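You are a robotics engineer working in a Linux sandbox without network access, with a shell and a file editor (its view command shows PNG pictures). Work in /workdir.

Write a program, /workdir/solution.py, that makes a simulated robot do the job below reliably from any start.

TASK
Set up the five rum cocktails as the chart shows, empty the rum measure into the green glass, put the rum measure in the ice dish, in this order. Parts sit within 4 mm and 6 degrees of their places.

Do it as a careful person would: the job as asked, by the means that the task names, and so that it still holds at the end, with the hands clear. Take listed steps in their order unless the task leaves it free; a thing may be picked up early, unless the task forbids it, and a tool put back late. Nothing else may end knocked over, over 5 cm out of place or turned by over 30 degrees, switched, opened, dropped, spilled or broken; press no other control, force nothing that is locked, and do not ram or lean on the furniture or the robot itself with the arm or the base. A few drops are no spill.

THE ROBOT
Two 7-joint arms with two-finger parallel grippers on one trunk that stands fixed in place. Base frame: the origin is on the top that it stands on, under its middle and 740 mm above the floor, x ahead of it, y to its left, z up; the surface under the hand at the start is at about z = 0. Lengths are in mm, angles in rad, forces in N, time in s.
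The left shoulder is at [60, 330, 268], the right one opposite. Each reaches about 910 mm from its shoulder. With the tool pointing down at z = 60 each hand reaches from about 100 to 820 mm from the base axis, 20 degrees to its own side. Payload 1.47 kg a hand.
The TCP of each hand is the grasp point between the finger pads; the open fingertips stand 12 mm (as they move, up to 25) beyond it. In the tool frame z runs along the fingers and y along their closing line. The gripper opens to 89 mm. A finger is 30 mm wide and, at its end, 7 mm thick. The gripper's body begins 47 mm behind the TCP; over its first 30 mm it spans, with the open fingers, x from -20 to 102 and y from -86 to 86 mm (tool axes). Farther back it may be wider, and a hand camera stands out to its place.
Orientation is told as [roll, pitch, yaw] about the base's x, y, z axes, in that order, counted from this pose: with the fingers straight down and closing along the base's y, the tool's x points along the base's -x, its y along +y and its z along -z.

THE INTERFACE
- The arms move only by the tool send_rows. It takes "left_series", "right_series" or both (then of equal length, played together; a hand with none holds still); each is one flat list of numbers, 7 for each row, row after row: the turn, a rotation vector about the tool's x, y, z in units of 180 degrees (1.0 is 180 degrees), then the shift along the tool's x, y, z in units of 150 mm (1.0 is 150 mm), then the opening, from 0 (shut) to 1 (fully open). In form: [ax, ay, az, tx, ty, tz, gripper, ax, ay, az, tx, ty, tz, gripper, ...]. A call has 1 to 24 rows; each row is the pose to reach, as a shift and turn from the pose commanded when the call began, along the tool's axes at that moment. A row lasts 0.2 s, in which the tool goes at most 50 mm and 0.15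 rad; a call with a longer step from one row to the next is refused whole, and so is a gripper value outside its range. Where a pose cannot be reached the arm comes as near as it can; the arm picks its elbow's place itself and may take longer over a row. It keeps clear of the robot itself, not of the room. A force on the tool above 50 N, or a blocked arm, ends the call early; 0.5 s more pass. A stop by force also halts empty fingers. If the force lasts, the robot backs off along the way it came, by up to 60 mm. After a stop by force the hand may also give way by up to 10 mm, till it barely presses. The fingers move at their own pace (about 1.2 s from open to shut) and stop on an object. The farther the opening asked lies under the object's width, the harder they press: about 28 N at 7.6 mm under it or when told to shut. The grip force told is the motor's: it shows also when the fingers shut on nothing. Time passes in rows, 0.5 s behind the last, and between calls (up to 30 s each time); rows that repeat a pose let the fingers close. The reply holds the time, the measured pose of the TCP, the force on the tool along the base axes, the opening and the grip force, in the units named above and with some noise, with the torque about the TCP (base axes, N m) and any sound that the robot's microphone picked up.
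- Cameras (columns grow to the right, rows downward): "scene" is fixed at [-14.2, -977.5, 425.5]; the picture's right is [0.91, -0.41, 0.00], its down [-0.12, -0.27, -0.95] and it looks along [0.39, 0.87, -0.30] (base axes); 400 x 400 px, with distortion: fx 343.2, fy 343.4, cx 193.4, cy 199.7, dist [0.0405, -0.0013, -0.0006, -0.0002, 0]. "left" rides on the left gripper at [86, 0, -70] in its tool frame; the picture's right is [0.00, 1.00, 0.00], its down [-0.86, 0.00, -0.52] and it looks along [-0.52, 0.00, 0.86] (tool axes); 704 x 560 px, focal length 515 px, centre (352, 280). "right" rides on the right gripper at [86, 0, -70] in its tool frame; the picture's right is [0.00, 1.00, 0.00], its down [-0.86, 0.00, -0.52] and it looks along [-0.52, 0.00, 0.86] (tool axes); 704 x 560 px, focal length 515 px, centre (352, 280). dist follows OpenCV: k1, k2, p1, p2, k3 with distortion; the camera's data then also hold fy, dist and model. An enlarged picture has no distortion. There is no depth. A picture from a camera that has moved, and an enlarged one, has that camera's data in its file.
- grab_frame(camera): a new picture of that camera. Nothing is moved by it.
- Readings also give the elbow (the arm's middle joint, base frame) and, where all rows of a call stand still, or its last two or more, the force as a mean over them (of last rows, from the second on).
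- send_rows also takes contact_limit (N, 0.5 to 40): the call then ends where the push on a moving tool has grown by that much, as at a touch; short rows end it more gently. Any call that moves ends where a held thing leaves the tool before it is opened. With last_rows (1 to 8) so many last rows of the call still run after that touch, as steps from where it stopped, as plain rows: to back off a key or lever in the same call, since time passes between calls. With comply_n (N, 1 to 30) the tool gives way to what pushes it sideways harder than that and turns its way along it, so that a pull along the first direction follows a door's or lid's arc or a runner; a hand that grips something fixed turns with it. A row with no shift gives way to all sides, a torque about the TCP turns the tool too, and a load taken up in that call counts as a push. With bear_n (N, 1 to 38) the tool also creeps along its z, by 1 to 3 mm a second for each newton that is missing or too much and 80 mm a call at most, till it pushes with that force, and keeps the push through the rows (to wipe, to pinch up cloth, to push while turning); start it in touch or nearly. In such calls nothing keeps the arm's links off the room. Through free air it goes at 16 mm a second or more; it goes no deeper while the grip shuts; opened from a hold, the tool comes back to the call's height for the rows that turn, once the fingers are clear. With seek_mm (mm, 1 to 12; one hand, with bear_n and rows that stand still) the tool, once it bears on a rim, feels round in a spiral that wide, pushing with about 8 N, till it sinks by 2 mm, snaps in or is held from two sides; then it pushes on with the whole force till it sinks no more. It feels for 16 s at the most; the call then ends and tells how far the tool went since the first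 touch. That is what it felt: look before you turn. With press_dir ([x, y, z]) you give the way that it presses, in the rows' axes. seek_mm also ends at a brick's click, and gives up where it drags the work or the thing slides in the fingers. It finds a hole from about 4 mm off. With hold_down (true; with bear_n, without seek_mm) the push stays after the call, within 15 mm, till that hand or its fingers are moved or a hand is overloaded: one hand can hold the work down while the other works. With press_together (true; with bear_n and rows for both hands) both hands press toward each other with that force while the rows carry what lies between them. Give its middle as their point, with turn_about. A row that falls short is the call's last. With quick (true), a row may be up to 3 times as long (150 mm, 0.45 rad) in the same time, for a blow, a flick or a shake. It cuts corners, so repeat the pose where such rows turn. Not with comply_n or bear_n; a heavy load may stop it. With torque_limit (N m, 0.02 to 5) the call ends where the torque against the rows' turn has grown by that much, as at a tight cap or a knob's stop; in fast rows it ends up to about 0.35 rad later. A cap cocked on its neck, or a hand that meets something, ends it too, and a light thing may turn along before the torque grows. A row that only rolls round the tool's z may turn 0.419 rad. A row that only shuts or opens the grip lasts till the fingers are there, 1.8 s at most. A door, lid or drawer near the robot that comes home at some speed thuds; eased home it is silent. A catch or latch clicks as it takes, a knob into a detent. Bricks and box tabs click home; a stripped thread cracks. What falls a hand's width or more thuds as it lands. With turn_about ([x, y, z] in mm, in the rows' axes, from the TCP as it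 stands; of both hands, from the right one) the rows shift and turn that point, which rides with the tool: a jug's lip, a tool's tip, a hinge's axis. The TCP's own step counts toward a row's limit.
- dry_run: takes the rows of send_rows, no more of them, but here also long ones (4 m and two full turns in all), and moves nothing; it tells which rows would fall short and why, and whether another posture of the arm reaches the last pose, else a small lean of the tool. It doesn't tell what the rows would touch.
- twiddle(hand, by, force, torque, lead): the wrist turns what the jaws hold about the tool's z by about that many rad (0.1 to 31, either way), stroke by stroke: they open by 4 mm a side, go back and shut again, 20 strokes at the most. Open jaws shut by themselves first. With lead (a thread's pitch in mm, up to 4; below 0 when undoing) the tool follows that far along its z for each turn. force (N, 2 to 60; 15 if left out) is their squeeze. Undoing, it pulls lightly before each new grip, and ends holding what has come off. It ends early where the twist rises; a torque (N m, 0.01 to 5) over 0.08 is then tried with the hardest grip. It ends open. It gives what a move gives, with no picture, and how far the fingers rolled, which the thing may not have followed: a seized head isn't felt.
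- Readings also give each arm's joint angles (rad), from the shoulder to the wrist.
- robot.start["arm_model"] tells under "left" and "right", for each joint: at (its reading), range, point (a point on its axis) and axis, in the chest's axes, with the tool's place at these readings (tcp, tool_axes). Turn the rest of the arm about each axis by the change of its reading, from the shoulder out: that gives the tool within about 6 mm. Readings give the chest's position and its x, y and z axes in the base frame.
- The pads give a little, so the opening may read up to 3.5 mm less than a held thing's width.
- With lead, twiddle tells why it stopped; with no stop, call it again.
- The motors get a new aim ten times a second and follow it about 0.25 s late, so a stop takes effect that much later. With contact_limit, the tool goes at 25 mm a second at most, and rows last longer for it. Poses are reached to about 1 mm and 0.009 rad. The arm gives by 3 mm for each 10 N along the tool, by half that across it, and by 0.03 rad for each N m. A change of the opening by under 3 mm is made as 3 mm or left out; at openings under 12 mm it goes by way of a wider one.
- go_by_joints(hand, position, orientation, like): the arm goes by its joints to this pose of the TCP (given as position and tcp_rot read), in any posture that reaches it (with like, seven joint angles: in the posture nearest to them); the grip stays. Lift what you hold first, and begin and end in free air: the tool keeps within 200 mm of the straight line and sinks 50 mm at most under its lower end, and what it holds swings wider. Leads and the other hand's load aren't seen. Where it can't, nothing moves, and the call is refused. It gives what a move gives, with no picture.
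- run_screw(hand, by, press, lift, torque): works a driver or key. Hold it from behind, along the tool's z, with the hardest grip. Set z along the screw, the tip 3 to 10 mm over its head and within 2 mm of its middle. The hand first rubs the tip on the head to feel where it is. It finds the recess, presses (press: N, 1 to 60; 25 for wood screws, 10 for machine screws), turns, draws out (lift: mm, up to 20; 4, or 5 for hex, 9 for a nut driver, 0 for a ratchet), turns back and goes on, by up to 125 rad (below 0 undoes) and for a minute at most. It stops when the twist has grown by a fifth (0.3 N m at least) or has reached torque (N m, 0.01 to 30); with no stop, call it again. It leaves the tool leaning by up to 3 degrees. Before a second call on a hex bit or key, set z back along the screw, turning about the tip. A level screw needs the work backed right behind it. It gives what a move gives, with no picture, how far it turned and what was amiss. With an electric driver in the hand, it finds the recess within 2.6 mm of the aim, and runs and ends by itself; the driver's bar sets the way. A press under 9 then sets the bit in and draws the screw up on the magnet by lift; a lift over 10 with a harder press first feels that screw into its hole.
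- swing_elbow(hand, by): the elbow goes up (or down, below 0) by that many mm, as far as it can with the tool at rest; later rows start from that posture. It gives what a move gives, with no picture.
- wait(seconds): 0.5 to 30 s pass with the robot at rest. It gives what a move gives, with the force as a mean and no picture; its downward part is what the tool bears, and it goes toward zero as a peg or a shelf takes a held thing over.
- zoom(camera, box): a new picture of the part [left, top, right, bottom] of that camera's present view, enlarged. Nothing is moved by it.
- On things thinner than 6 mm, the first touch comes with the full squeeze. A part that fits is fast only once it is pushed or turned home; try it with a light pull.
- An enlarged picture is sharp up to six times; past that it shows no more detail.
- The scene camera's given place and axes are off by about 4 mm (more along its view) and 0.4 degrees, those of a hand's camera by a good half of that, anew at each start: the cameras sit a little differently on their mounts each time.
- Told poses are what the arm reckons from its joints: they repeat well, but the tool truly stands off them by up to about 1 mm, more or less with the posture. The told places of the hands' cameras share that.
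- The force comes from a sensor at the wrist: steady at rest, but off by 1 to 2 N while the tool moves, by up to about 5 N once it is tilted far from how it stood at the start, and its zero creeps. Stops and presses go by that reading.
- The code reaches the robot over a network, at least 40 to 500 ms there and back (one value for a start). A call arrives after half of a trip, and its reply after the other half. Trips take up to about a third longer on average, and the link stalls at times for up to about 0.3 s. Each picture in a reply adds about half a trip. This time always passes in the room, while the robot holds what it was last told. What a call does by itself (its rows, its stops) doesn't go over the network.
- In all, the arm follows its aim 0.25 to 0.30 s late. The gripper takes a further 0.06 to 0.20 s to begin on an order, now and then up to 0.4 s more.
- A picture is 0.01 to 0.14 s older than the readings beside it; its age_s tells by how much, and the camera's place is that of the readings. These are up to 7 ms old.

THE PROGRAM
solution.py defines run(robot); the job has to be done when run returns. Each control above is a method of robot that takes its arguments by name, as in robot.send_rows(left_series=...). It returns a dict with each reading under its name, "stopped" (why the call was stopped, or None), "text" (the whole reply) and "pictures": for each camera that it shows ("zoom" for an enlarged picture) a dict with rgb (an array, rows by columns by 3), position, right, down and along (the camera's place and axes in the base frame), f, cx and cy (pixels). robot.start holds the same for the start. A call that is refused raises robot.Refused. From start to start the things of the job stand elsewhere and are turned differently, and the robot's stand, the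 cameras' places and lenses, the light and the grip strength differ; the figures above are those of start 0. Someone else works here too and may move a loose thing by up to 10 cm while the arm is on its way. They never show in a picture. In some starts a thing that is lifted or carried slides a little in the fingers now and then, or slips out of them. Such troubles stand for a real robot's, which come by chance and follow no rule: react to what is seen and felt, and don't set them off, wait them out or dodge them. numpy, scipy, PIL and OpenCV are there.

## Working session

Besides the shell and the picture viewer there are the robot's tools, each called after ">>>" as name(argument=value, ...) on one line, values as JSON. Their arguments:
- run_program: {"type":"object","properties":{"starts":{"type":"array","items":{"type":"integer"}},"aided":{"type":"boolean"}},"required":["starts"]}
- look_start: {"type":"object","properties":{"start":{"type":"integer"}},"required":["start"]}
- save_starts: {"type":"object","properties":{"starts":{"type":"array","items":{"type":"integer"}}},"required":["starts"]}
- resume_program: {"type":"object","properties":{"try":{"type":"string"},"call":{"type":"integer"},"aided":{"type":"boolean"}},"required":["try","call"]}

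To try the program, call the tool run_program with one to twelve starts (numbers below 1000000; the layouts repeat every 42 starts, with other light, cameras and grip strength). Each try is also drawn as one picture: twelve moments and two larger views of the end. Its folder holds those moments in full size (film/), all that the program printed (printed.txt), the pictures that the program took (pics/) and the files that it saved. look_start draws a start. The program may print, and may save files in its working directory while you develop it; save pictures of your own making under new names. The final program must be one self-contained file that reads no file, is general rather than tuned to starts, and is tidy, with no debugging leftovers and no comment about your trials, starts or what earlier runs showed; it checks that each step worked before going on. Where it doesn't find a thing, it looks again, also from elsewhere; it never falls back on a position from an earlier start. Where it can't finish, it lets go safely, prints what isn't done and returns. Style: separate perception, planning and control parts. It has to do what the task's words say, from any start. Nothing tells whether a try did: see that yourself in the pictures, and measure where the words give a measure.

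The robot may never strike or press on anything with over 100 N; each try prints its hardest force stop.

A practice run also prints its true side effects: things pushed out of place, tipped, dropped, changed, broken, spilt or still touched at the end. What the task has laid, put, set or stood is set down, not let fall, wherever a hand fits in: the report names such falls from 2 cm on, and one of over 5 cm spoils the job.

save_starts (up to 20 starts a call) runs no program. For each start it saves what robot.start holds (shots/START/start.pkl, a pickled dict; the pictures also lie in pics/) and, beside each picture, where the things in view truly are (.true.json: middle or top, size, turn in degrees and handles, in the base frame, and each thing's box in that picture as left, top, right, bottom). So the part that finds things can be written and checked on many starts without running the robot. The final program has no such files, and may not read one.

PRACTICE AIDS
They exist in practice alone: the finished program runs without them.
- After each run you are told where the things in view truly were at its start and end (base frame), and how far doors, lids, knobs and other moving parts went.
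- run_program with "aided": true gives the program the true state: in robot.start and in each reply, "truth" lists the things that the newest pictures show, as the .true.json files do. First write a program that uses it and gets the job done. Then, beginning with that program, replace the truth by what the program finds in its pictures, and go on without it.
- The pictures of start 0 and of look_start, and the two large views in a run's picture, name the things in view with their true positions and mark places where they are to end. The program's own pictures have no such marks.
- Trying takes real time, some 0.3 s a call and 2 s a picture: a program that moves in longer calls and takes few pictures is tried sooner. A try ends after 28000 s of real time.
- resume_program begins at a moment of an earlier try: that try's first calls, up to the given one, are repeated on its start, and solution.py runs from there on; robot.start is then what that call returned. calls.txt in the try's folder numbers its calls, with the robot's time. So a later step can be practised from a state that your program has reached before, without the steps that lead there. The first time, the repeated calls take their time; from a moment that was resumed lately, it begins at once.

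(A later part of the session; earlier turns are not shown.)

```bash
cd /workdir && wc -l src/*.py && cat src/1_facts.py src/2a_core.py
```

```text
  266 src/1_facts.py
  184 src/2a_core.py
  472 src/2b_find.py
  369 src/3_planning.py
  313 src/4_control.py
  326 src/5_job.py
   61 src/9_dev.py
 1991 total
"""Five rum cocktails: glasses onto the tasting board, ice, fruit, then the rum.

The file has five parts: facts and geometry, perception, planning, control, and the job.
Lengths are in mm, angles in rad and forces in N; places are in the robot's base frame.
"""
from copy import copy
from dataclasses import dataclass, replace
from functools import cached_property
from itertools import islice, product

import cv2
import numpy as np
from scipy import optimize
from scipy.spatial.transform import Rotation

# ======================================================================================
# Facts and geometry
# ======================================================================================

# The chart, in the order of the names on the board: glass, fruit, and the turn of the ice
# block against the board as the top view draws it (None: no ice).
CHART = (
    ("green", "lime", np.radians(0)),
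    ("blue", "lime", np.radians(25)),
    ("orange", "orange", np.radians(50)),
    ("yellow", "pineapple", None),
    ("red", "lemon", None),
)
COLOURS = tuple(row[0] for row in CHART)
STANDING = ("board", "dish", "rack", "measure", *(f"{colour} glass" for colour in COLOURS))
ICE_BLOCKS = sum(row[2] is not None for row in CHART)
FRUIT_BEARING = np.radians(30)  # where on the rim the top view draws the fruit

BOARD_HALF, BOARD_TOP = (240.0, 56.0), 22.0
WELL_PITCH, WELL_OFFSET, WELL_RADIUS, WELL_FLOOR = 92.0, 12.0, 26.8, 13.0
LABEL_OFFSET, LABEL_HALF = -40.0, (42.0, 9.6)
GLASS_HEIGHT, GLASS_RADIUS, RIM_RADIUS = 82.0, 29.0, 27.9
FOOT_RADIUS, GLASS_FLOOR = 25.5, 14.5
ICE_SIDE = 31.0
DISH_HALF, DISH_TOP, DISH_FLOOR = 67.5, 14.0, 4.0
MEASURE_HEIGHT, MEASURE_RADIUS, MEASURE_FOOT_RADIUS = 56.0, 21.5, 17.0
RACK_HALF, RACK_TOP, RACK_FLOOR, RACK_PITCH = (34.0, 88.0), 17.0, 5.0, 34.0
FRUIT_THICKNESS, SLIT_RADIUS = 7.0, 27.1  # the latter: where the slit goes over a glass's wall
FRUIT_SIZES = {  # width, height and depth of the slit
    "lime": (44.0, 43.0, 24.5),
    "lemon": (50.0, 49.0, 27.5),
    "orange": (56.0, 55.0, 30.5),
    "pineapple": (50.0, 44.0, 24.0),
}
VESSELS = {  # height, and the radii of the rim and of the foot
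    "glass": (GLASS_HEIGHT, GLASS_RADIUS, FOOT_RADIUS),
    "measure": (MEASURE_HEIGHT, MEASURE_RADIUS, MEASURE_FOOT_RADIUS),
}
HOLDERS = {"ice": "dish", **dict.fromkeys(FRUIT_SIZES, "rack")}

COUNTER = np.array([310.0, 0.0, 0.0]), (300.0, 860.0)  # middle and span of where things may be

FULL_OPENING, FINGER_WIDTH = 88.9, 30.0
CAMERA_PLACE = np.array([85.7, 0.2, -70.6])  # in the tool's axes
CAMERA_SLANT = 0.544  # between the camera's view and the fingers
TOOL_DOWN = np.diag([-1.0, 1.0, -1.0])
UP = np.array([0.0, 0.0, 1.0])


class Trouble(Exception):
    """A step did not work out."""


def wrap(angle, period=2 * np.pi):
    return (angle + period / 2) % period - period / 2


def bearing(angle):
    """The level unit vector (or vectors) at this angle."""
    return np.stack([np.cos(angle), np.sin(angle), np.zeros_like(angle, float)], -1)


def upright(yaw):
    """The axes (columns) of something that stands upright."""
    return np.stack([bearing(yaw), bearing(yaw + np.pi / 2), UP], 1)


def yaw_of(axes):
    return float(np.arctan2(-axes[0, 1], axes[1, 1]))


def level_distance(a, b):
    return float(np.hypot(a[0] - b[0], a[1] - b[1]))


def at_height(point, z):
    return np.array([point[0], point[1], z], float)


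def tip_reach(opening):
    """How far the fingertips stand beyond the TCP; they swing on parallel links."""
    return float(np.sqrt(55.0**2 - (opening / 2 - 9.0) ** 2) - 30.0)


@dataclass(frozen=True)
class Pose:
    """A pose of the TCP. The camera looks toward `heading`; a positive `tilt` raises the camera
    over the fingers; `roll` takes the closing line out of level."""

    place: np.ndarray
    heading: float
    tilt: float = 0.0
    roll: float = 0.0

    @staticmethod
    def of(place, axes):
        return Pose(place, *Rotation.from_matrix(axes @ TOOL_DOWN).as_euler("ZYX"))

    @cached_property
    def axes(self):
        return Rotation.from_euler("ZYX", self.angles).as_matrix() @ TOOL_DOWN

    @property
    def angles(self):
        return np.array([self.heading, self.tilt, self.roll])

    def shifted(self, by):
        return replace(self, place=self.place + by)

    def raised_to(self, z):
        return replace(self, place=at_height(self.place, z))

    def bringing(self, tool_point, target):
        """This pose, shifted so that a point given in the tool's axes is at the target."""
        return replace(self, place=target - self.axes @ tool_point)


def aimed(heading, tilt=0.0):
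    return Pose(np.zeros(3), heading, tilt)


@dataclass(eq=False)
class Thing:
    """Something on the counter: the middle of its underside, and its turn."""

    kind: str
    foot: np.ndarray
    yaw: float = 0.0
    colour: str = None  # of a glass
    served: bool = False  # it is on the board, or in or on a glass there
    lean: float = 0.0  # of a vessel that has fallen over, with its mouth toward the yaw

    @property
    def name(self):
        return f"{self.colour} glass" if self.colour else self.kind

    @property
    def shape(self):
        return f"lying {self.kind}" if self.lean else self.kind

    @property
    def axes(self):
        return Rotation.from_euler("ZY", [self.yaw, self.lean]).as_matrix()

    def point(self, x, y, z=0.0):
        return self.foot + self.axes @ (x, y, z)

    def placed(self, points):
        """Points that are given in the thing's own axes."""
        return self.foot + points @ self.axes.T

    def fallen_over(self):
        """This vessel lying on its side."""
        height, radius, foot_radius = VESSELS[self.kind]
        return replace(self, foot=self.foot + foot_radius * UP, served=False,
                       lean=np.pi / 2 - (radius - foot_radius) / height)

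    @property
    def middle(self):
        """The middle of the outline."""
        return self.point(0, 0, VESSELS[self.kind][0] / 2) if self.lean else self.foot

    @property
    def outline(self):
        """Half length, half width and corner radius as seen from above, and the top's height."""
        if self.kind in VESSELS:
            height, radius, _ = VESSELS[self.kind]
            shape = (height / 2, radius, 0, radius + 4) if self.lean else (0, 0, radius, height)
        elif self.kind in FRUIT_SIZES:
            width, height, _ = FRUIT_SIZES[self.kind]
            shape = width / 2, FRUIT_THICKNESS / 2, 0, height
        else:
            shape = {"board": (*BOARD_HALF, 0, BOARD_TOP), "rack": (*RACK_HALF, 0, RACK_TOP),
                     "dish": (DISH_HALF, DISH_HALF, 0, DISH_TOP),
                     "ice": (ICE_SIDE / 2, ICE_SIDE / 2, 0, ICE_SIDE)}[self.kind]
        return *shape[:3], self.foot[2] + shape[3]

    def gap_to(self, point):
        """How far a point is from the thing as seen from above; 0 over it."""
        half_x, half_y, radius, _ = self.outline
        beyond = np.abs((point - self.middle) @ upright(self.yaw))[:2] - (half_x, half_y)
        return max(float(np.linalg.norm(np.maximum(beyond, 0))) - radius, 0.0)


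class World:
    """What is known about the things on the counter."""

    def __init__(self):
        self.things = []
        self.last_seen = {}  # things that have gone missing, by name

    def get(self, name):
        return next((thing for thing in self.things if thing.name == name), None)

    def loose(self, name):
        """The things of this name that have not been served yet."""
        return [thing for thing in self.things if thing.name == name and not thing.served]

    def lacks(self, names):
        """Those of the names of which no thing is at hand."""
        return [name for name in names
                if not (self.loose(name) if name in HOLDERS else self.get(name))]

    def well(self, colour):
        along = (COLOURS.index(colour) - 2) * WELL_PITCH
        return self.get("board").point(along, WELL_OFFSET, WELL_FLOOR)

    def holder(self, thing):
        """The dish or the rack, for ice or fruit that is still in it."""
        holder = self.get(HOLDERS.get(thing.kind))
        return holder if holder and not thing.served and holder.gap_to(thing.foot) == 0 else None

    def floor_at(self, point, size):
        """The height of what would carry a small thing of this size at a place."""
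        board, dish = self.get("board"), self.get("dish")
        if board and board.gap_to(point) == 0:
            off_well = min(level_distance(point, self.well(colour)) for colour in COLOURS)
            return WELL_FLOOR if off_well < WELL_RADIUS - size / 2 else BOARD_TOP
        return DISH_FLOOR if dish and dish.gap_to(point) == 0 else 0.0

    def load_of(self, thing):
        """What lies in the dish or the rack, or has been served on the board."""
        if thing.kind == "board":
            return [other for other in self.things if other.served]
        return [other for other in self.things if self.holder(other) is thing]

    def served_with(self, glass, kind):
        """The ice in a glass, or the fruit on it."""
        return next((thing for thing in self.things if thing.served and thing.kind == kind
                     and level_distance(thing.foot, glass.foot) < WELL_PITCH / 2), None)

    def move(self, thing, found):
        """A thing has been seen better, or elsewhere; its load goes along with it."""
        for moved in [*self.load_of(thing), thing]:
            moved.foot = found.point(*(moved.foot - thing.foot) @ upright(thing.yaw))
            moved.yaw += found.yaw - thing.yaw

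    def forget(self, thing):
        """A thing is not where it was thought to be. A holder and its load go together."""
        holder = self.holder(thing) or thing
        for gone in [holder, *self.load_of(holder), thing]:
            if gone in self.things and (gone is thing or not gone.served):
                self.things.remove(gone)
                self.last_seen[gone.name] = gone
        self.last_seen[thing.name] = thing

    def add(self, thing):
        was = self.last_seen.pop(thing.name, None)
        if was and thing.kind == "board":
            self.move(was, thing)
        self.things.append(thing)


# ======================================================================================
# Perception
# ======================================================================================


def ring(radius, z, x=0.0, y=0.0, corners=48):
    return radius * bearing(np.arange(corners) * 2 * np.pi / corners) + [x, y, z]


def plate(half, z, x=0.0, y=0.0, rounding=0.0):
    """The corners of a level rectangle."""
    round_ = ring(rounding, z, x, y, 32)
    angles = (np.arange(32) + 0.5) * np.pi / 16
    return round_ + np.sign(bearing(angles)) * [half[0] - rounding, half[1] - rounding, 0]


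def box(xs, ys, zs):
    return np.array([(x, y, z) for x in xs for y in ys for z in zs], float)


@dataclass
class Camera:
    """A hand's camera: its place and its axes (rows: right, down, along) in the tool's axes."""

    place: np.ndarray
    axes: np.ndarray
    focal: float
    middle: np.ndarray

    @staticmethod
    def as_told(picture, tcp, tool):
        axes = np.array([picture[name] for name in ("right", "down", "along")])
        return Camera(tool.T @ (picture["position"] - tcp), axes @ tool, picture["f"],
                      np.array([picture["cx"], picture["cy"]]) - 0.5)


class View:
    """A picture of a hand's camera, and where it was taken from."""

    def __init__(self, rgb, camera, tcp, tool):
        self.camera, self.tcp, self.tool = camera, tcp, tool
        self.eye, self.axes = tcp + tool @ camera.place, camera.axes @ tool.T
        self.rgb = cv2.GaussianBlur(np.asarray(rgb, np.float32), (0, 0), 0.6)
        self.clear = np.pad(np.ones(np.subtract(self.rgb.shape[:2], 4), np.float32), 2)

    def project(self, points):
        """The pixels of points; those behind the camera come to lie far outside the picture."""
        seen = (points - self.eye) @ self.axes.T
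        rays = seen[..., :2] / np.maximum(seen[..., 2:], 1.0)
        return np.clip(self.camera.middle + self.camera.focal * rays, -1e4, 1e4)

    def hide(self, points, margin=4):
        """Leave out what a convex solid covers."""
        hull = cv2.convexHull(self.project(points).round().astype(np.int32))
        cv2.fillConvexPoly(self.clear, hull, 0)
        cv2.polylines(self.clear, [hull], True, 0, 2 * margin)

    def hide_fingers(self, opening):
        tip, half = tip_reach(opening), opening / 2
        for side in (-1, 1):
            for reach_x, thickness, backs in ((15, 8, (1, 30)), (15, 9, (17, 45)),
                                              (14, 22, (38, 60))):
                part = box((-reach_x, reach_x), (side * half, side * (half + thickness)),
                           tip - np.array(backs))
                self.hide(self.tcp + part @ self.tool.T)

    def sample(self, image, pixels):
        grid = pixels.reshape(len(pixels), -1, 2).astype(np.float32)
        values = cv2.remap(image, grid, None, cv2.INTER_LINEAR)
        return values.reshape(pixels.shape[:-1] + image.shape[2:])

    def pixel_size(self, point):
        return max(float((point - self.eye) @ self.axes[2]), 40.0) / self.camera.focal

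    def outline(self, solids, step=6.0):
        """Points along the silhouettes of convex solids, about `step` pixels apart.

        A solid is its corners and its shade: 1 if it is lighter than what surrounds it, -1 if
        darker, else 0. Returns the points, the silhouette's direction there, and the shades.
        """
        points, directions, shades = [], [], []
        for corners, shade in solids:
            pixels = self.project(corners)
            order = [0, 1]
            if len(corners) > 2:
                order = cv2.convexHull(pixels.astype(np.float32), returnPoints=False)[:, 0]
                order = [*order, order[0]]
            legs = np.linalg.norm(np.diff(pixels[order], axis=0), axis=1)
            run = np.concatenate([[0], np.cumsum(legs + 1e-6)])
            count = int(np.clip(run[-1] / step, 4, 300))
            at = (np.arange(count) + 0.5) * run[-1] / count
            leg = np.searchsorted(run, at) - 1
            direction = np.diff(corners[order], axis=0)[leg]
            share = (at - run[leg]) / np.diff(run)[leg]
            points.append(corners[order][leg] + share[:, None] * direction)
            directions.append(direction / (np.linalg.norm(direction, axis=1, keepdims=True) + 1e-9))
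            shades.append(np.full(count, shade))
        return np.vstack(points), np.vstack(directions), np.concatenate(shades)

    def edges_near(self, pixels, inward, shades, reach):
        """For each pixel, the offset of the clearest edge within reach, and its clearness."""
        offsets = np.arange(-reach - 1.5, reach + 1.75, 0.5)
        across = pixels[:, None] + offsets[:, None] * inward[:, None]
        along = (inward @ [[0, 1], [-1, 0]])[:, None]
        lines = [self.sample(self.rgb, across + shift * along) for shift in (-1.5, 0, 1.5)]
        profile = np.mean(lines, 0)
        change = profile[:, 4:] - profile[:, :-4]
        strength = np.linalg.norm(change, axis=2)
        strength *= change.sum(2) * shades[:, None] >= 0
        before, here, after = strength[:, :-2], strength[:, 1:-1], strength[:, 2:]
        aslant = np.linalg.norm(lines[2] - lines[0], axis=2)[:, 3:-3]
        clearness = here**2 / (here**2 + 14.0**2 + aslant**2) * (here >= before) * (here > after)
        sharpness = np.maximum(2 * here - before - after, 1e-6)
        offsets = offsets[3:-3] + 0.25 * (after - before) / sharpness
        best = np.argmax(clearness * np.sqrt(here) * np.exp(-0.5 * (offsets / reach) ** 2), 1)
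        rows = np.arange(len(best))
        return np.clip(offsets[rows, best], -reach, reach), clearness[rows, best]


@dataclass
class Fit:
    """Where a model lies in a view, and how well the picture bears it out."""

    origin: np.ndarray
    axes: np.ndarray
    support: float = 0.0  # the share of the visible outline that lies on an edge
    visible: float = 0.0  # the share of the outline that is in sight


def align(view, solids, origin, axes, leeway, reaches=(5, 3, 2, 1.5)):
    """Move a model onto the picture's edges. `leeway` tells how far it may be off at the
    outset, along and about its own axes; `reaches` are the search widths in pixels."""
    leeway = np.array([*leeway, 0.4])  # the last unknown: blur makes dark things look thinner
    state, fit = np.zeros(7), Fit(origin, axes)
    for reach in reaches:
        placed = [(fit.origin + corners @ fit.axes.T, shade) for corners, shade in solids]
        points, directions, shades = view.outline(placed)
        seen = view.sample(view.clear, view.project(points)) > 0.99
        if seen.sum() < 8:
            return Fit(origin, axes)
        points, directions, shades = points[seen], directions[seen], shades[seen]
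        pixels = view.project(points)
        inward = (view.project(points + 0.1 * directions) - pixels) @ [[0, 1], [-1, 0]]
        inward /= np.linalg.norm(inward, axis=1, keepdims=True) + 1e-9
        offsets, clearness = view.edges_near(pixels, inward, shades, reach)
        motions = [*axes.T, *(np.cross(axis, points - fit.origin) for axis in axes.T)]
        slopes = [((view.project(points + 1e-3 * motion) - pixels) * inward).sum(1) * 1e3
                  for motion in motions]
        slopes = np.stack([*slopes, shades], 1) * leeway
        wanted = offsets + slopes[:, :6] @ state[:6]
        for width in np.geomspace(reach, max(reach / 3, 0.7), 5):
            misfit = wanted - slopes @ state
            weights = clearness / (1 + (misfit / width) ** 2) ** 2
            state = np.linalg.solve(slopes.T * weights @ slopes + 2 * np.eye(7),
                                    slopes.T @ (weights * wanted))
        motion = (state * leeway)[:6]
        support = np.mean(clearness * np.exp(-0.5 * ((wanted - slopes @ state) / 0.8) ** 2))
        fit = Fit(origin + axes @ motion[:3], axes @ Rotation.from_rotvec(motion[3:]).as_matrix(),
                  float(support), float(seen.mean()))
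    return fit


FINGER_EDGES = np.array([  # the silhouette of a wide open finger, in the tool's axes
    [(15.0, 53.15, -24.0), (15.0, 53.05, -8.0)], [(15.0, 52.15, -4.0), (15.0, 52.15, 9.0)],
    [(15.0, 51.0, 10.5), (15.0, 47.5, 10.5)], [(11.0, 44.45, 10.55), (-10.0, 44.45, 10.5)],
    [(-14.1, 44.45, 6.0), (-14.1, 44.45, -15.0)],
])


def calibrated(camera, pictures):
    """Correct a camera's told place by where it sees the wide open fingers. In the mean of
    pictures from several places only the fingers are sharp."""
    view = View(np.mean(pictures, 0), camera, np.zeros(3), np.eye(3))
    edges = [(edge, -1) for edge in (*FINGER_EDGES * [1, -1, 1], *FINGER_EDGES[:, ::-1])]
    leeway = (3, 3, 3, 0.004, 0.004, 0.004)
    fits = [align(view, edges, start, np.eye(3), leeway, (16, 8, 4, 2))
            for start in box((-4, 0, 4), (-2.5, 2.5), (0,))]
    fit = align(view, edges, max(fits, key=lambda fit: fit.support).origin, np.eye(3), leeway)
    if fit.support < 0.4:
        return None
    return replace(camera, place=fit.axes.T @ (camera.place - fit.origin),
                   axes=camera.axes @ fit.axes)
```

```bash
cd /workdir && cat src/2b_find.py
```

```text
def slab(profile):
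    """The corners of a slice of fruit with this profile (x, z)."""
    return np.array([(x, side * FRUIT_THICKNESS / 2, z) for x, z in profile for side in (-1, 1)])


def wheel(kind):
    width, height, _ = FRUIT_SIZES[kind]
    return slab(ring(width / 2, 0, 0, height - width / 2)[:, :2])


def ice_block():
    shrunk = box(*[(-ICE_SIDE / 2 + 3, ICE_SIDE / 2 - 3)] * 2, (3, ICE_SIDE - 3))
    ball = box(*[(-1, -0.4, 0.4, 1)] * 3)
    return (shrunk[:, None] + 3 * ball / np.linalg.norm(ball, axis=1)[:, None]).reshape(-1, 3)


WEDGE = [(-11.5, 0), (11.5, 0), *((x, 44 - x**2 / 86) for x in np.linspace(-24.5, 24.5, 13))]
WELLS = WELL_PITCH * np.arange(-2, 3)  # along the board
SLOTS = box((0,), RACK_PITCH * np.arange(-2, 3), (RACK_FLOOR,))
MODELS = {  # solids with their shades, and the height at which most of their edges lie
    "glass": ([(ring(GLASS_RADIUS, GLASS_HEIGHT), -1),
               (ring(2 * RIM_RADIUS - GLASS_RADIUS, GLASS_HEIGHT), 1)], GLASS_HEIGHT),
    "measure": ([(ring(MEASURE_RADIUS, MEASURE_HEIGHT), 0),
                 (ring(MEASURE_RADIUS - 1.2, MEASURE_HEIGHT), 0)], MEASURE_HEIGHT),
    "board": ([(plate(BOARD_HALF, BOARD_TOP), 0)]
              + [(plate(LABEL_HALF, BOARD_TOP, x, LABEL_OFFSET), 0) for x in WELLS]
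              + [(ring(WELL_RADIUS, BOARD_TOP, x, WELL_OFFSET), -1) for x in WELLS],
              BOARD_TOP),
    "dish": ([(plate((DISH_HALF, DISH_HALF), DISH_TOP - 0.7, rounding=12), 0)], DISH_TOP),
    "rack": ([(plate(RACK_HALF, RACK_FLOOR), 1)], RACK_FLOOR),
    "ice": ([(ice_block(), 0)], ICE_SIDE / 2),
    "lying glass": ([(ring(FOOT_RADIUS, 0), 0), (ring(26.1, GLASS_FLOOR), 0),
                     (np.vstack([ring(FOOT_RADIUS, 0), ring(GLASS_RADIUS, GLASS_HEIGHT)]), 0)], 0.0),
    "lying measure": ([(np.vstack([ring(MEASURE_FOOT_RADIUS, 0),
                                   ring(MEASURE_RADIUS, MEASURE_HEIGHT)]), 0)], 0.0),
    "pineapple": ([(slab(WEDGE), 0)], 25.0),
    **{kind: ([(wheel(kind), 0)], 25.0) for kind in ("lime", "lemon", "orange")},
}
FLOORS = {  # the edges that show when one looks into a vessel
    "glass": [(ring(24.2, 11.7), 0), (ring(25.9, 15.0), 0)],
    "measure": [(ring(MEASURE_FOOT_RADIUS - 1, 2.5), 0)],
}
SYMMETRY = {"board": 2 * np.pi, "rack": np.pi, "dish": np.pi / 2, "ice": np.pi / 2}
# How well the pictures have to bear a model out.
FOUND_FROM_AFAR = {"glass": 0.42, "measure": 0.44, "board": 0.68, "dish": 0.6, "rack": 0.48}
FOUND_CLOSE_UP = {"glass": 0.33, "measure": 0.33, "board": 0.5, "dish": 0.4, "rack": 0.3,
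                  "ice": 0.33, **dict.fromkeys(FRUIT_SIZES, 0.4)}
QUARTER_TURNS = np.radians(np.arange(-42, 45, 6))
GLASS_HUES = {"green": (92, 16), "blue": (235, 30), "orange": (23, 4.5), "yellow": (46, 8),
              "red": (6, 6)}  # middle and spread, in degrees
RIND_COLOURS = {"lime": (150, 190, 75), "lemon": (240, 228, 125), "orange": (245, 185, 115),
                "pineapple": (205, 160, 80), None: (190, 178, 155)}


def top_view(view, middle, size, cell):
    """The picture laid onto the level plane through `middle`, and where it is clear."""
    x, y = (cell * np.arange(-count, count + 1, dtype=np.float32) for count in size)
    pixels = view.project(middle + np.stack(np.broadcast_arrays(x[:, None], y, np.float32(0)), -1))
    return view.sample(view.rgb, pixels), (view.sample(view.clear, pixels) > 0.99)


def edge_field(views, middle, size, cell):
    """The edges in a level plane as the views agree on them: the cosine and sine of twice their
    direction, weighted by their clearness, and how much of each cell is in sight."""
    total = np.zeros((2 * size[0] + 1, 2 * size[1] + 1, 3), np.float32)
    for view in views:
        colours, clear = top_view(view, middle, size, cell)
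        along_x = cv2.Sobel(colours, -1, 0, 1, scale=0.25)
        along_y = cv2.Sobel(colours, -1, 1, 0, scale=0.25)
        xx, yy, xy = (cv2.GaussianBlur((a * b).sum(2), (0, 0), 0.8)
                      for a, b in ((along_x, along_x), (along_y, along_y), (along_x, along_y)))
        scale = 1 / (xx + yy + 14.0**2)
        clear = cv2.erode(clear.astype(np.float32), np.ones((3, 3)))
        total += np.dstack([(yy - xx) * scale * clear, -2 * xy * scale * clear, clear])
    return total / np.maximum(total[..., 2:], 1)


def peaks(scores, count, apart):
    """The indices of the best peaks of scores (turns, x, y), `apart` cells from each other."""
    best, found = scores.max(0), []
    for _ in range(count):
        x, y = np.unravel_index(best.argmax(), best.shape)
        if best[x, y] <= 0:
            break
        found.append((scores[:, x, y].argmax(), x, y))
        cv2.circle(best, (int(y), int(x)), int(apart), 0, -1)
    return found


def search(views, guess, span, turns=(0.0,), count=1):
    """The places within `span` (along x and y) of a guess, at these turns from it, where its
    outline best matches the edges."""
    solids, height = MODELS[guess.shape]
    middle, eye = guess.foot + height * UP, views[0].eye
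    cell = max(0.5, min(view.pixel_size(middle) for view in views))
    merged = 3 if guess.kind in ("board", "dish", "rack") else 2 if guess.lean else 1
    outlines = []
    for turn in turns:
        turned = replace(guess, yaw=guess.yaw + turn)
        points, directions, _ = views[0].outline(
            [(turned.placed(corners), shade) for corners, shade in solids], 2.0 * merged)
        rays = np.stack([points, points + 0.1 * directions]) - eye
        ends = (eye - middle + rays * (middle[2] - eye[2]) / rays[..., 2:])[..., :2]
        outlines.append((ends[0] / (cell * merged), 2 * np.arctan2(*(ends[1] - ends[0]).T[::-1])))
    reach = int(max(np.abs(cells).max() for cells, _ in outlines)) + 2
    half = np.ceil(np.broadcast_to(span, 2) / (cell * merged)).astype(int)
    edges = edge_field(views, middle, (half + reach) * merged, cell)
    edges = cv2.split(cv2.blur(edges, (merged, merged))[::merged, ::merged])
    scores = []
    for cells, angles in outlines:
        sums = []
        for layer, weights in zip(edges, (np.cos(angles), np.sin(angles), 1.0)):
            kernel = np.zeros((2 * reach + 1, 2 * reach + 1), np.float32)
            np.add.at(kernel, tuple(cells.round().astype(int).T + reach), weights)
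            sums.append(cv2.filter2D(layer, -1, kernel)[reach:-reach, reach:-reach])
        scores.append((sums[0] + sums[1]) / (sums[2] + 0.3 * len(cells)))
    return [(replace(guess, yaw=guess.yaw + turns[turn],
                     foot=guess.foot + [*(np.array([x, y]) - half) * cell * merged, 0]),
             scores[turn][x, y])
            for turn, x, y in peaks(np.array(scores), count, 12 / (cell * merged))]


def fit_thing(view, thing, reaches=(5, 3, 2, 1.5)):
    leeway = (3, 3, 1, 0, 0, 0.1 if thing.kind in SYMMETRY else 0.0)
    if thing.lean:
        leeway = (3, 3, 3, 0.1, 0.03, 0)
    return align(view, MODELS[thing.shape][0], thing.foot, thing.axes, leeway, reaches)


def refined(views, thing):
    """A thing fitted in each view that shows it, and how well these views bear it out."""
    fits = [fit_thing(view, thing) for view in views]
    visible, support = np.array([(fit.visible, fit.support) for fit in fits]).T
    weights = (visible * support) ** 4 + 1e-12
    foot = np.average([fit.origin for fit in fits], 0, weights)
    turn = np.average([wrap(yaw_of(fit.axes) - thing.yaw) for fit in fits], 0, weights)
    merit = np.average(support, 0, visible**2 + 1e-9) * min(visible.max() / 0.5, 1)
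    return replace(thing, foot=at_height(foot, thing.foot[2]), yaw=thing.yaw + turn), merit


def colours_at(views, points):
    """The colours of the points in every view that shows them."""
    seen = [view.sample(view.rgb, pixels)[view.sample(view.clear, pixels) > 0.99]
            for view in views for pixels in [view.project(points)]]
    return np.vstack([*seen, np.zeros((1, 3), np.float32)])


def hues_at(views, points):
    """Their hues, in degrees, and their saturations."""
    return cv2.cvtColor(colours_at(views, points)[None] / 255, cv2.COLOR_RGB2HSV)[0].T[:2]


def colour_votes(view, glass):
    """How many spots of a glass's floor show each of the five colours. Spots that glare washes
    out have no vote, and those seen through the wall, which adds the counter's hue, a small one."""
    spots = glass.foot + np.vstack([ring(r, GLASS_FLOOR, corners=r) for r in (7, 14, 19)])
    at_rim = spots + (view.eye - spots) * (GLASS_HEIGHT - GLASS_FLOOR) / (view.eye - spots)[:, 2:]
    direct = np.linalg.norm((at_rim - glass.foot)[:, :2], axis=1) < RIM_RADIUS - 3
    middle, spread = np.array([GLASS_HUES[name] for name in COLOURS]).T[..., None]
    votes = np.zeros(len(COLOURS))
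    for chosen, weight in ((direct, 1.0), (~direct, 0.15)):
        if chosen.any():
            hue, saturation = hues_at([view], spots[chosen])
            likeness = np.exp(-0.5 * (wrap(hue - middle, 360) / spread) ** 2)
            votes += weight * (likeness / (likeness.sum(0) + 0.05)) @ (saturation > 0.2)
    return votes


def paleness(views, thing):
    """The share of a thing's top that is grey or white, unlike the wooden counter."""
    half_x, half_y, radius, top = thing.outline
    grid = box(*(np.linspace(-0.7, 0.7, 7) * (half + radius) for half in (half_x, half_y)), (0,))
    points = at_height(thing.middle, top) + grid @ upright(thing.yaw).T
    return float(np.mean(hues_at(views, points)[1] < 0.33))


def sparkle(views, middle, span):
    """How much fine texture there is in a level plane, in 1 mm cells about `middle`. Ice has
    much of it. Steep views count most, and places that glare washes out hardly at all."""
    total, weight = 0.0, 0.02
    for view in views:
        colours, clear = top_view(view, middle, (span, span), 1.0)
        detail = ((colours - cv2.medianBlur(colours.astype(np.uint8), 9)) ** 2).sum(2)
        lit = cv2.blur((colours.min(2) < 240).astype(np.float32), (15, 15))
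        steepness = (view.eye - middle)[2] / np.linalg.norm(view.eye - middle)
        trust = clear * (lit + 0.05) * steepness**6
        total, weight = total + trust * detail / (detail + 8.0**2), weight + trust
    return total / weight


def sparkle_of(views, block):
    return float(sparkle(views, block.foot + ICE_SIDE / 2 * UP, 13).mean())


def candidates(views, kind, count, middle, span):
    """What looks like things of a kind, with how much it does, best first."""
    turns = np.arange(0, SYMMETRY.get(kind, 0.01), np.radians(2 if kind == "board" else 4))
    found = []
    for guess, _ in search(views, Thing(kind, middle), span, turns, count):
        thing, merit = refined(views, guess)
        if kind in ("dish", "rack", "measure"):
            merit *= min(0.3 + paleness(views, thing), 1)
        found.append((thing, merit))
    return sorted(found, key=lambda pair: -pair[1])


def find_ice(views, middle, yaw, reach, count):
    """Ice blocks that lie within a square about `middle`, the clearest first."""
    span = int(1.42 * reach)
    offsets = box(*[np.arange(-span, span + 1)] * 2, (0,)).reshape(2 * span + 1, -1, 3)
    inside = np.abs(offsets @ upright(yaw)).max(2) <= reach
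    scores = sparkle(views, middle + ICE_SIDE / 2 * UP, span)
    scores = cv2.blur((scores - np.median(scores[inside])) * inside, (31, 31))
    print("  ice peaks", [round(float(scores[x, y]), 2) for _, x, y in peaks(scores[None] + 1, 4, 34)])  #dev
    nearest = min(views, key=lambda view: level_distance(view.eye, middle))
    blocks = []
    for _, x, y in peaks(scores[None] - 0.09, count, 1.1 * ICE_SIDE):
        guess = Thing("ice", middle + offsets[x, y], yaw)
        blocks += [block for block, _ in search([nearest], guess, 4, QUARTER_TURNS)] or [guess]
    return blocks


def fruit_shapes(views, rack):
    """For each kind of fruit, how well its outline fits what stands in each of the slots."""
    racks = [(view, fit_thing(view, rack)) for view in views]
    racks = [(view, fit) for view, fit in racks if fit.visible >= 0.5 and fit.support >= 0.4]
    shapes = {kind: np.zeros(len(SLOTS)) for kind in FRUIT_SIZES}
    for (view, base), kind in product(racks, FRUIT_SIZES):
        fits = [align(view, MODELS[kind][0], base.origin + base.axes @ slot, base.axes,
                      (0.5, 0.5, 0.3, 0, 0, 0), (2, 1.5)) for slot in SLOTS]
        shapes[kind] += [fit.support * fit.visible / len(racks) for fit in fits]
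    return {**shapes, None: np.full(len(SLOTS), 0.3 * bool(racks))}


def find_fruit(views, rack, kinds):
    """Fruit of these kinds in the rack's slots, told apart by outline and colour."""
    rind = np.array([(x, y, 44 - x**2 / 45) for x in np.linspace(-13, 13, 9) for y in (-1, 0, 1)])
    colours = np.array([
        np.median(colours_at(views, rack.placed(slot + rind)), 0)
        for slot in SLOTS])
    kinds = [*kinds, *[None] * (len(SLOTS) - len(kinds))]
    unlike = colours[:, None] - [RIND_COLOURS[kind] for kind in kinds]
    unlike = np.linalg.norm(unlike - 0.4 * unlike.mean(2, keepdims=True), axis=2)
    shapes = fruit_shapes(views, rack)
    costs = unlike / 60 - np.array([shapes[kind] for kind in kinds]).T / 0.08
    return [Thing(kinds[column], rack.point(*SLOTS[row]), rack.yaw)
            for row, column in zip(*optimize.linear_sum_assignment(costs))
            if kinds[column] and np.ptp(colours[row]) > 35]


def new_things(world, views, kind, count, area):
    """Things of a kind within an area that stand clear of all that is known, best first."""
    known = [thing for thing in world.things if not (thing.served and kind == "board")]
    found = []
    for thing, merit in candidates(views, kind, count, *area):
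        gap = min((other.gap_to(thing.foot) for other in known + found), default=np.inf)
        print("cand", kind, thing.foot[:2], round(merit, 2), gap > 18) if merit > 0.3 else 0  #dev
        if merit >= FOUND_FROM_AFAR[kind] and gap > 18:
            found.append(thing)
    return found


def add_unmoved(world, views):
    """Add the missing things that are still about where they were last seen."""
    for was in list(world.last_seen.values()):
        if was.name in STANDING:
            for thing, merit in candidates(views, was.kind, 1, was.foot, 25.0):
                print("unmoved", was.name, thing.foot - was.foot, round(merit, 2))  #dev
                if merit >= FOUND_FROM_AFAR[was.kind]:
                    world.add(replace(was, foot=thing.foot, yaw=thing.yaw))


def add_glasses(world, views, area):
    """Glasses are told apart by their colours; one that shows none may be the only one left."""
    colours = [colour for colour in COLOURS if not world.get(f"{colour} glass")]
    glasses = colours and new_things(world, views, "glass", 14, area)[:len(COLOURS)]
    if not glasses:
        return
    all_votes = np.array([sum(colour_votes(view, glass) for view in views) for glass in glasses])
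    votes = all_votes[:, [COLOURS.index(colour) for colour in colours]]
    print("colours", colours, votes.round().astype(int).tolist())  #dev
    rows, columns = optimize.linear_sum_assignment(np.sqrt(votes), maximize=True)
    sure = votes[rows, columns] >= 3
    one_left = len(glasses) == len(colours) == sure.sum() + 1
    for row, column, shown in zip(rows, columns, sure):
        if shown or (one_left and all_votes[row].sum() < 10):
            world.add(replace(glasses[row], colour=colours[column]))


def add_ingredients(world, views):
    """Add the ice in the dish and the fruit in the rack that is still to be served."""
    wanted = ["ice"] * ICE_BLOCKS + [kind for _, kind, _ in CHART]
    for thing in world.things:
        if thing.served and thing.kind in wanted:
            wanted.remove(thing.kind)
    dish, rack, found = world.get("dish"), world.get("rack"), []
    if dish and not world.load_of(dish):
        found += find_ice(views, dish.point(0, 0, DISH_FLOOR), dish.yaw, 54, wanted.count("ice"))
    if rack and not world.load_of(rack):
        found += find_fruit(views, rack, [kind for kind in wanted if kind != "ice"])
    for thing in found:
        world.add(thing)


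def complete(world, views, area):
    """Add to the world what it lacks and the views show within an area (middle, span)."""
    add_unmoved(world, views)
    for kind in ("board", "dish", "rack"):
        if not world.get(kind):
            for thing in new_things(world, views, kind, 4, area)[:1]:
                world.add(thing)
    add_glasses(world, views, area)
    if not world.get("measure"):
        for measure in new_things(world, views, "measure", 14, area)[:1]:
            world.add(measure)
    add_ingredients(world, views)


def tiles(views, area, size):
    """Squares that cover an area, each with the view that shows it best."""
    middle, span = area
    counts = np.ceil(np.broadcast_to(span, 2) / size - 0.5).astype(int)
    for tile in middle + size * box(*(range(-count, count + 1) for count in counts), (0,)):
        spots = tile + size * box(*[np.linspace(-0.5, 0.5, 5)] * 2, (0,))
        shares = [view.sample(view.clear, view.project(spots)).mean() for view in views]
        best = np.argmax([share * (view.eye[2] / np.linalg.norm(view.eye - tile)) ** 2
                          for view, share in zip(views, shares)])
        if shares[best] > 0.2:
            yield tile, views[best]


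def lifted(thing, view, by):
    """What looks the same in a view but lies higher."""
    ray = view.eye - thing.foot
    return replace(thing, foot=thing.foot + ray * by / ray[2])


def without_known(world, view):
    """A copy of a view that leaves out the known things; of the board, only its labels."""
    view = copy(view)
    view.clear = view.clear.copy()
    for thing in world.things:
        if thing.kind == "board":
            for x in WELLS:
                view.hide(thing.placed(plate(LABEL_HALF, BOARD_TOP, x, LABEL_OFFSET)), 2)
        elif thing.kind in ("dish", "rack"):
            half, top = thing.outline[:2], thing.outline[3]
            view.hide(thing.placed(np.vstack([plate(half, 0), plate(half, top)])), 2)
        else:
            view.hide(thing.placed(body_of(thing)), 2)
    return view


def stands_out(views, lying):
    """How much a lying measure, or the coloured base of a lying glass, is of one colour, the
    right one, and unlike what is about it."""
    def colours(view, xs, ys, zs):
        return colours_at([view], lying.placed(box(xs, ys, zs)))

    height, _, radius = VESSELS[lying.kind]
    length = GLASS_FLOOR if lying.kind == "glass" else height
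    along, top = np.linspace(0.2, 0.8, 4) * length, np.linspace(-0.7, 0.7, 9) * radius
    scores = []
    for view in views:
        own = np.vstack([colours(view, [-np.sqrt(radius**2 - y**2)], [y], along)[:-1] for y in top])
        if len(own) < 18:
            continue
        about = [colours(view, [0], [side * (radius + 9)], along) for side in (-1, 1)]
        about += [colours(view, [-radius], top, [z]) for z in (-7, length + 7)]
        colour = np.median(own, 0)
        contrast = np.mean([min(np.median(np.linalg.norm(others - colour, axis=1)) / 45, 1)
                            for others in about])
        hue, saturation = cv2.cvtColor(own[None] / 255, cv2.COLOR_RGB2HSV)[0].T[:2]
        right = saturation < 0.4
        if lying.colour:
            middle, spread = GLASS_HUES[lying.colour]
            right = (np.abs(wrap(hue - middle - 5, 360)) < spread + 14) & (saturation > 0.25)
        scores.append(contrast * right.mean())
    return float(np.mean(scores or 0))


def find_lying(world, views, area, vessel):
    """What looks like a vessel that has fallen over, with how much it does, best first."""
    guesses, views = [], [without_known(world, view) for view in views]
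    for tile, view in tiles(views, area, 160):
        lying = replace(vessel, foot=tile, lean=0.0).fallen_over()
        for guess, score in search([view], lying, 84, np.radians(np.arange(0, 360, 6)), 12):
            guess = lifted(guess, view, world.floor_at(guess.point(0, 0, 20), 60))
            guesses.append((score * stands_out(views, guess), guess))
    found = []
    for score, guess in sorted(guesses, key=lambda pair: -pair[0])[:8]:
        thing, merit = refined(views, guess)
        found.append((thing, merit, score, stands_out(views, thing)))
    return sorted(found, key=lambda pair: -pair[1] * pair[3])


def body_of(thing):
    """The corners of a convex solid that covers a thing, in its own axes."""
    if thing.kind not in VESSELS:
        return MODELS[thing.kind][0][0][0]
    height, radius, foot_radius = VESSELS[thing.kind]
    return np.vstack([ring(radius + 1, height), ring(foot_radius + 1, 0)])


def outline_in(view, thing):
    return view.outline([(thing.placed(corners), 0) for corners, _ in MODELS[thing.shape][0]])[0]


def in_sight(view, thing):
    """Whether a view would show enough of a thing's outline to locate it."""
    share = np.mean(view.sample(view.clear, view.project(outline_in(view, thing))) > 0.99)
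    return share >= (0.08 if thing.kind == "board" else 0.3)


def dazzled(view, thing):
    """Whether glare washes out the thing's place, as where the dish mirrors a lamp."""
    return np.mean(colours_at([view], outline_in(view, thing)).min(1) > 235) > 0.35


def locate(view, thing):
    """The thing as a close view shows it, or None if it is not about where it should be."""
    in_glass = thing.kind == "ice" and thing.served
    if thing.kind in FRUIT_SIZES:  # a wide search would slide along a slice seen edge on
        fits = [fit_thing(view, replace(thing, foot=thing.point(*shift)))
                for shift in box((0, -2, 2), (0, -1.5, 1.5), (0,))]
    elif thing.kind in ("board", "dish", "rack"):
        fits = [fit_thing(view, thing, (*wide, 5, 3, 2, 1.5)) for wide in ((), (8,), (12, 8))]
    elif in_glass:
        fits = [fit_thing(view, replace(thing, foot=thing.point(*shift), yaw=thing.yaw + turn))
                for turn in QUARTER_TURNS for shift in [(0, 0), *ring(2, 0, corners=4)]]
    else:
        turns = np.radians(np.arange(-12, 13, 3)) if thing.kind == "ice" else (0.0,)
        guesses = [guess for guess, _ in search([view], thing, 10, turns)]
        fits = [fit_thing(view, guess) for guess in guesses or [thing]]
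    fit = max(fits, key=lambda fit: fit.support)
    found = replace(thing, foot=at_height(fit.origin, thing.foot[2]), yaw=yaw_of(fit.axes))
    sparkles = thing.kind != "ice" or sparkle_of([view], found) > (0.5 if in_glass else 0.12)
    print("  loc", thing.name, fit.origin - thing.foot, round(np.degrees(wrap(found.yaw - thing.yaw)), 1), f"s{fit.support:.2f} m{sparkle_of([view], found):.2f} v{fit.visible:.2f}")  #dev
    return found if fit.support >= FOUND_CLOSE_UP[thing.kind] and sparkles else None


def held_fit(view, kind, foot, axes):
    """Fit a glass or the measure that is held, given how it sat before (in the tool's axes).
    It can only have slid between the pads and turned about their closing line."""
    rim = MODELS[kind][1] * UP
    solids = [(corners - rim, shade) for corners, shade in MODELS[kind][0] + FLOORS[kind]]

    def from_start(slide, turn):
        turned = view.tool @ axes @ Rotation.from_rotvec([0, turn, 0]).as_matrix()
        origin = view.tcp + view.tool @ (foot + axes @ (rim + slide))
        return align(view, solids, origin, turned, (2, 0.7, 2, 0.02, 0.06, 0), (8, 4, 2))

    def merit(slide, fit):
        return fit.support - 0.03 * slide.any() - 0.002 * np.linalg.norm(slide)

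    fits = [(slide, from_start(slide, 0)) for slide in box((0, -4, 4), (0,), range(-30, 19, 3))]
    fits = sorted(fits, key=lambda pair: -merit(*pair))[:4]
    fits += [(slide, from_start(slide, turn)) for slide, _ in fits for turn in (-0.1, 0.1)]
    fit = max(fits, key=lambda pair: merit(*pair))[1]
    return replace(fit, origin=fit.origin - fit.axes @ rim)


def has_rum(view, fit):
    """Whether the edge of a liquid shows on the wall of the measure that this fit has found."""
    edges = [ring(np.interp(z, (0, MEASURE_HEIGHT), (MEASURE_FOOT_RADIUS, MEASURE_RADIUS)) - 1.2, z)
             for z in range(14, 46, 4)]
    fits = [align(view, [(edge, 0)], fit.origin, fit.axes, (1, 1, 1, 0, 0, 0), (3, 2))
            for edge in edges]
    print("  rum", round(max(fit.support for fit in fits), 2))  #dev
    return max(fit.support for fit in fits) > 0.25
```

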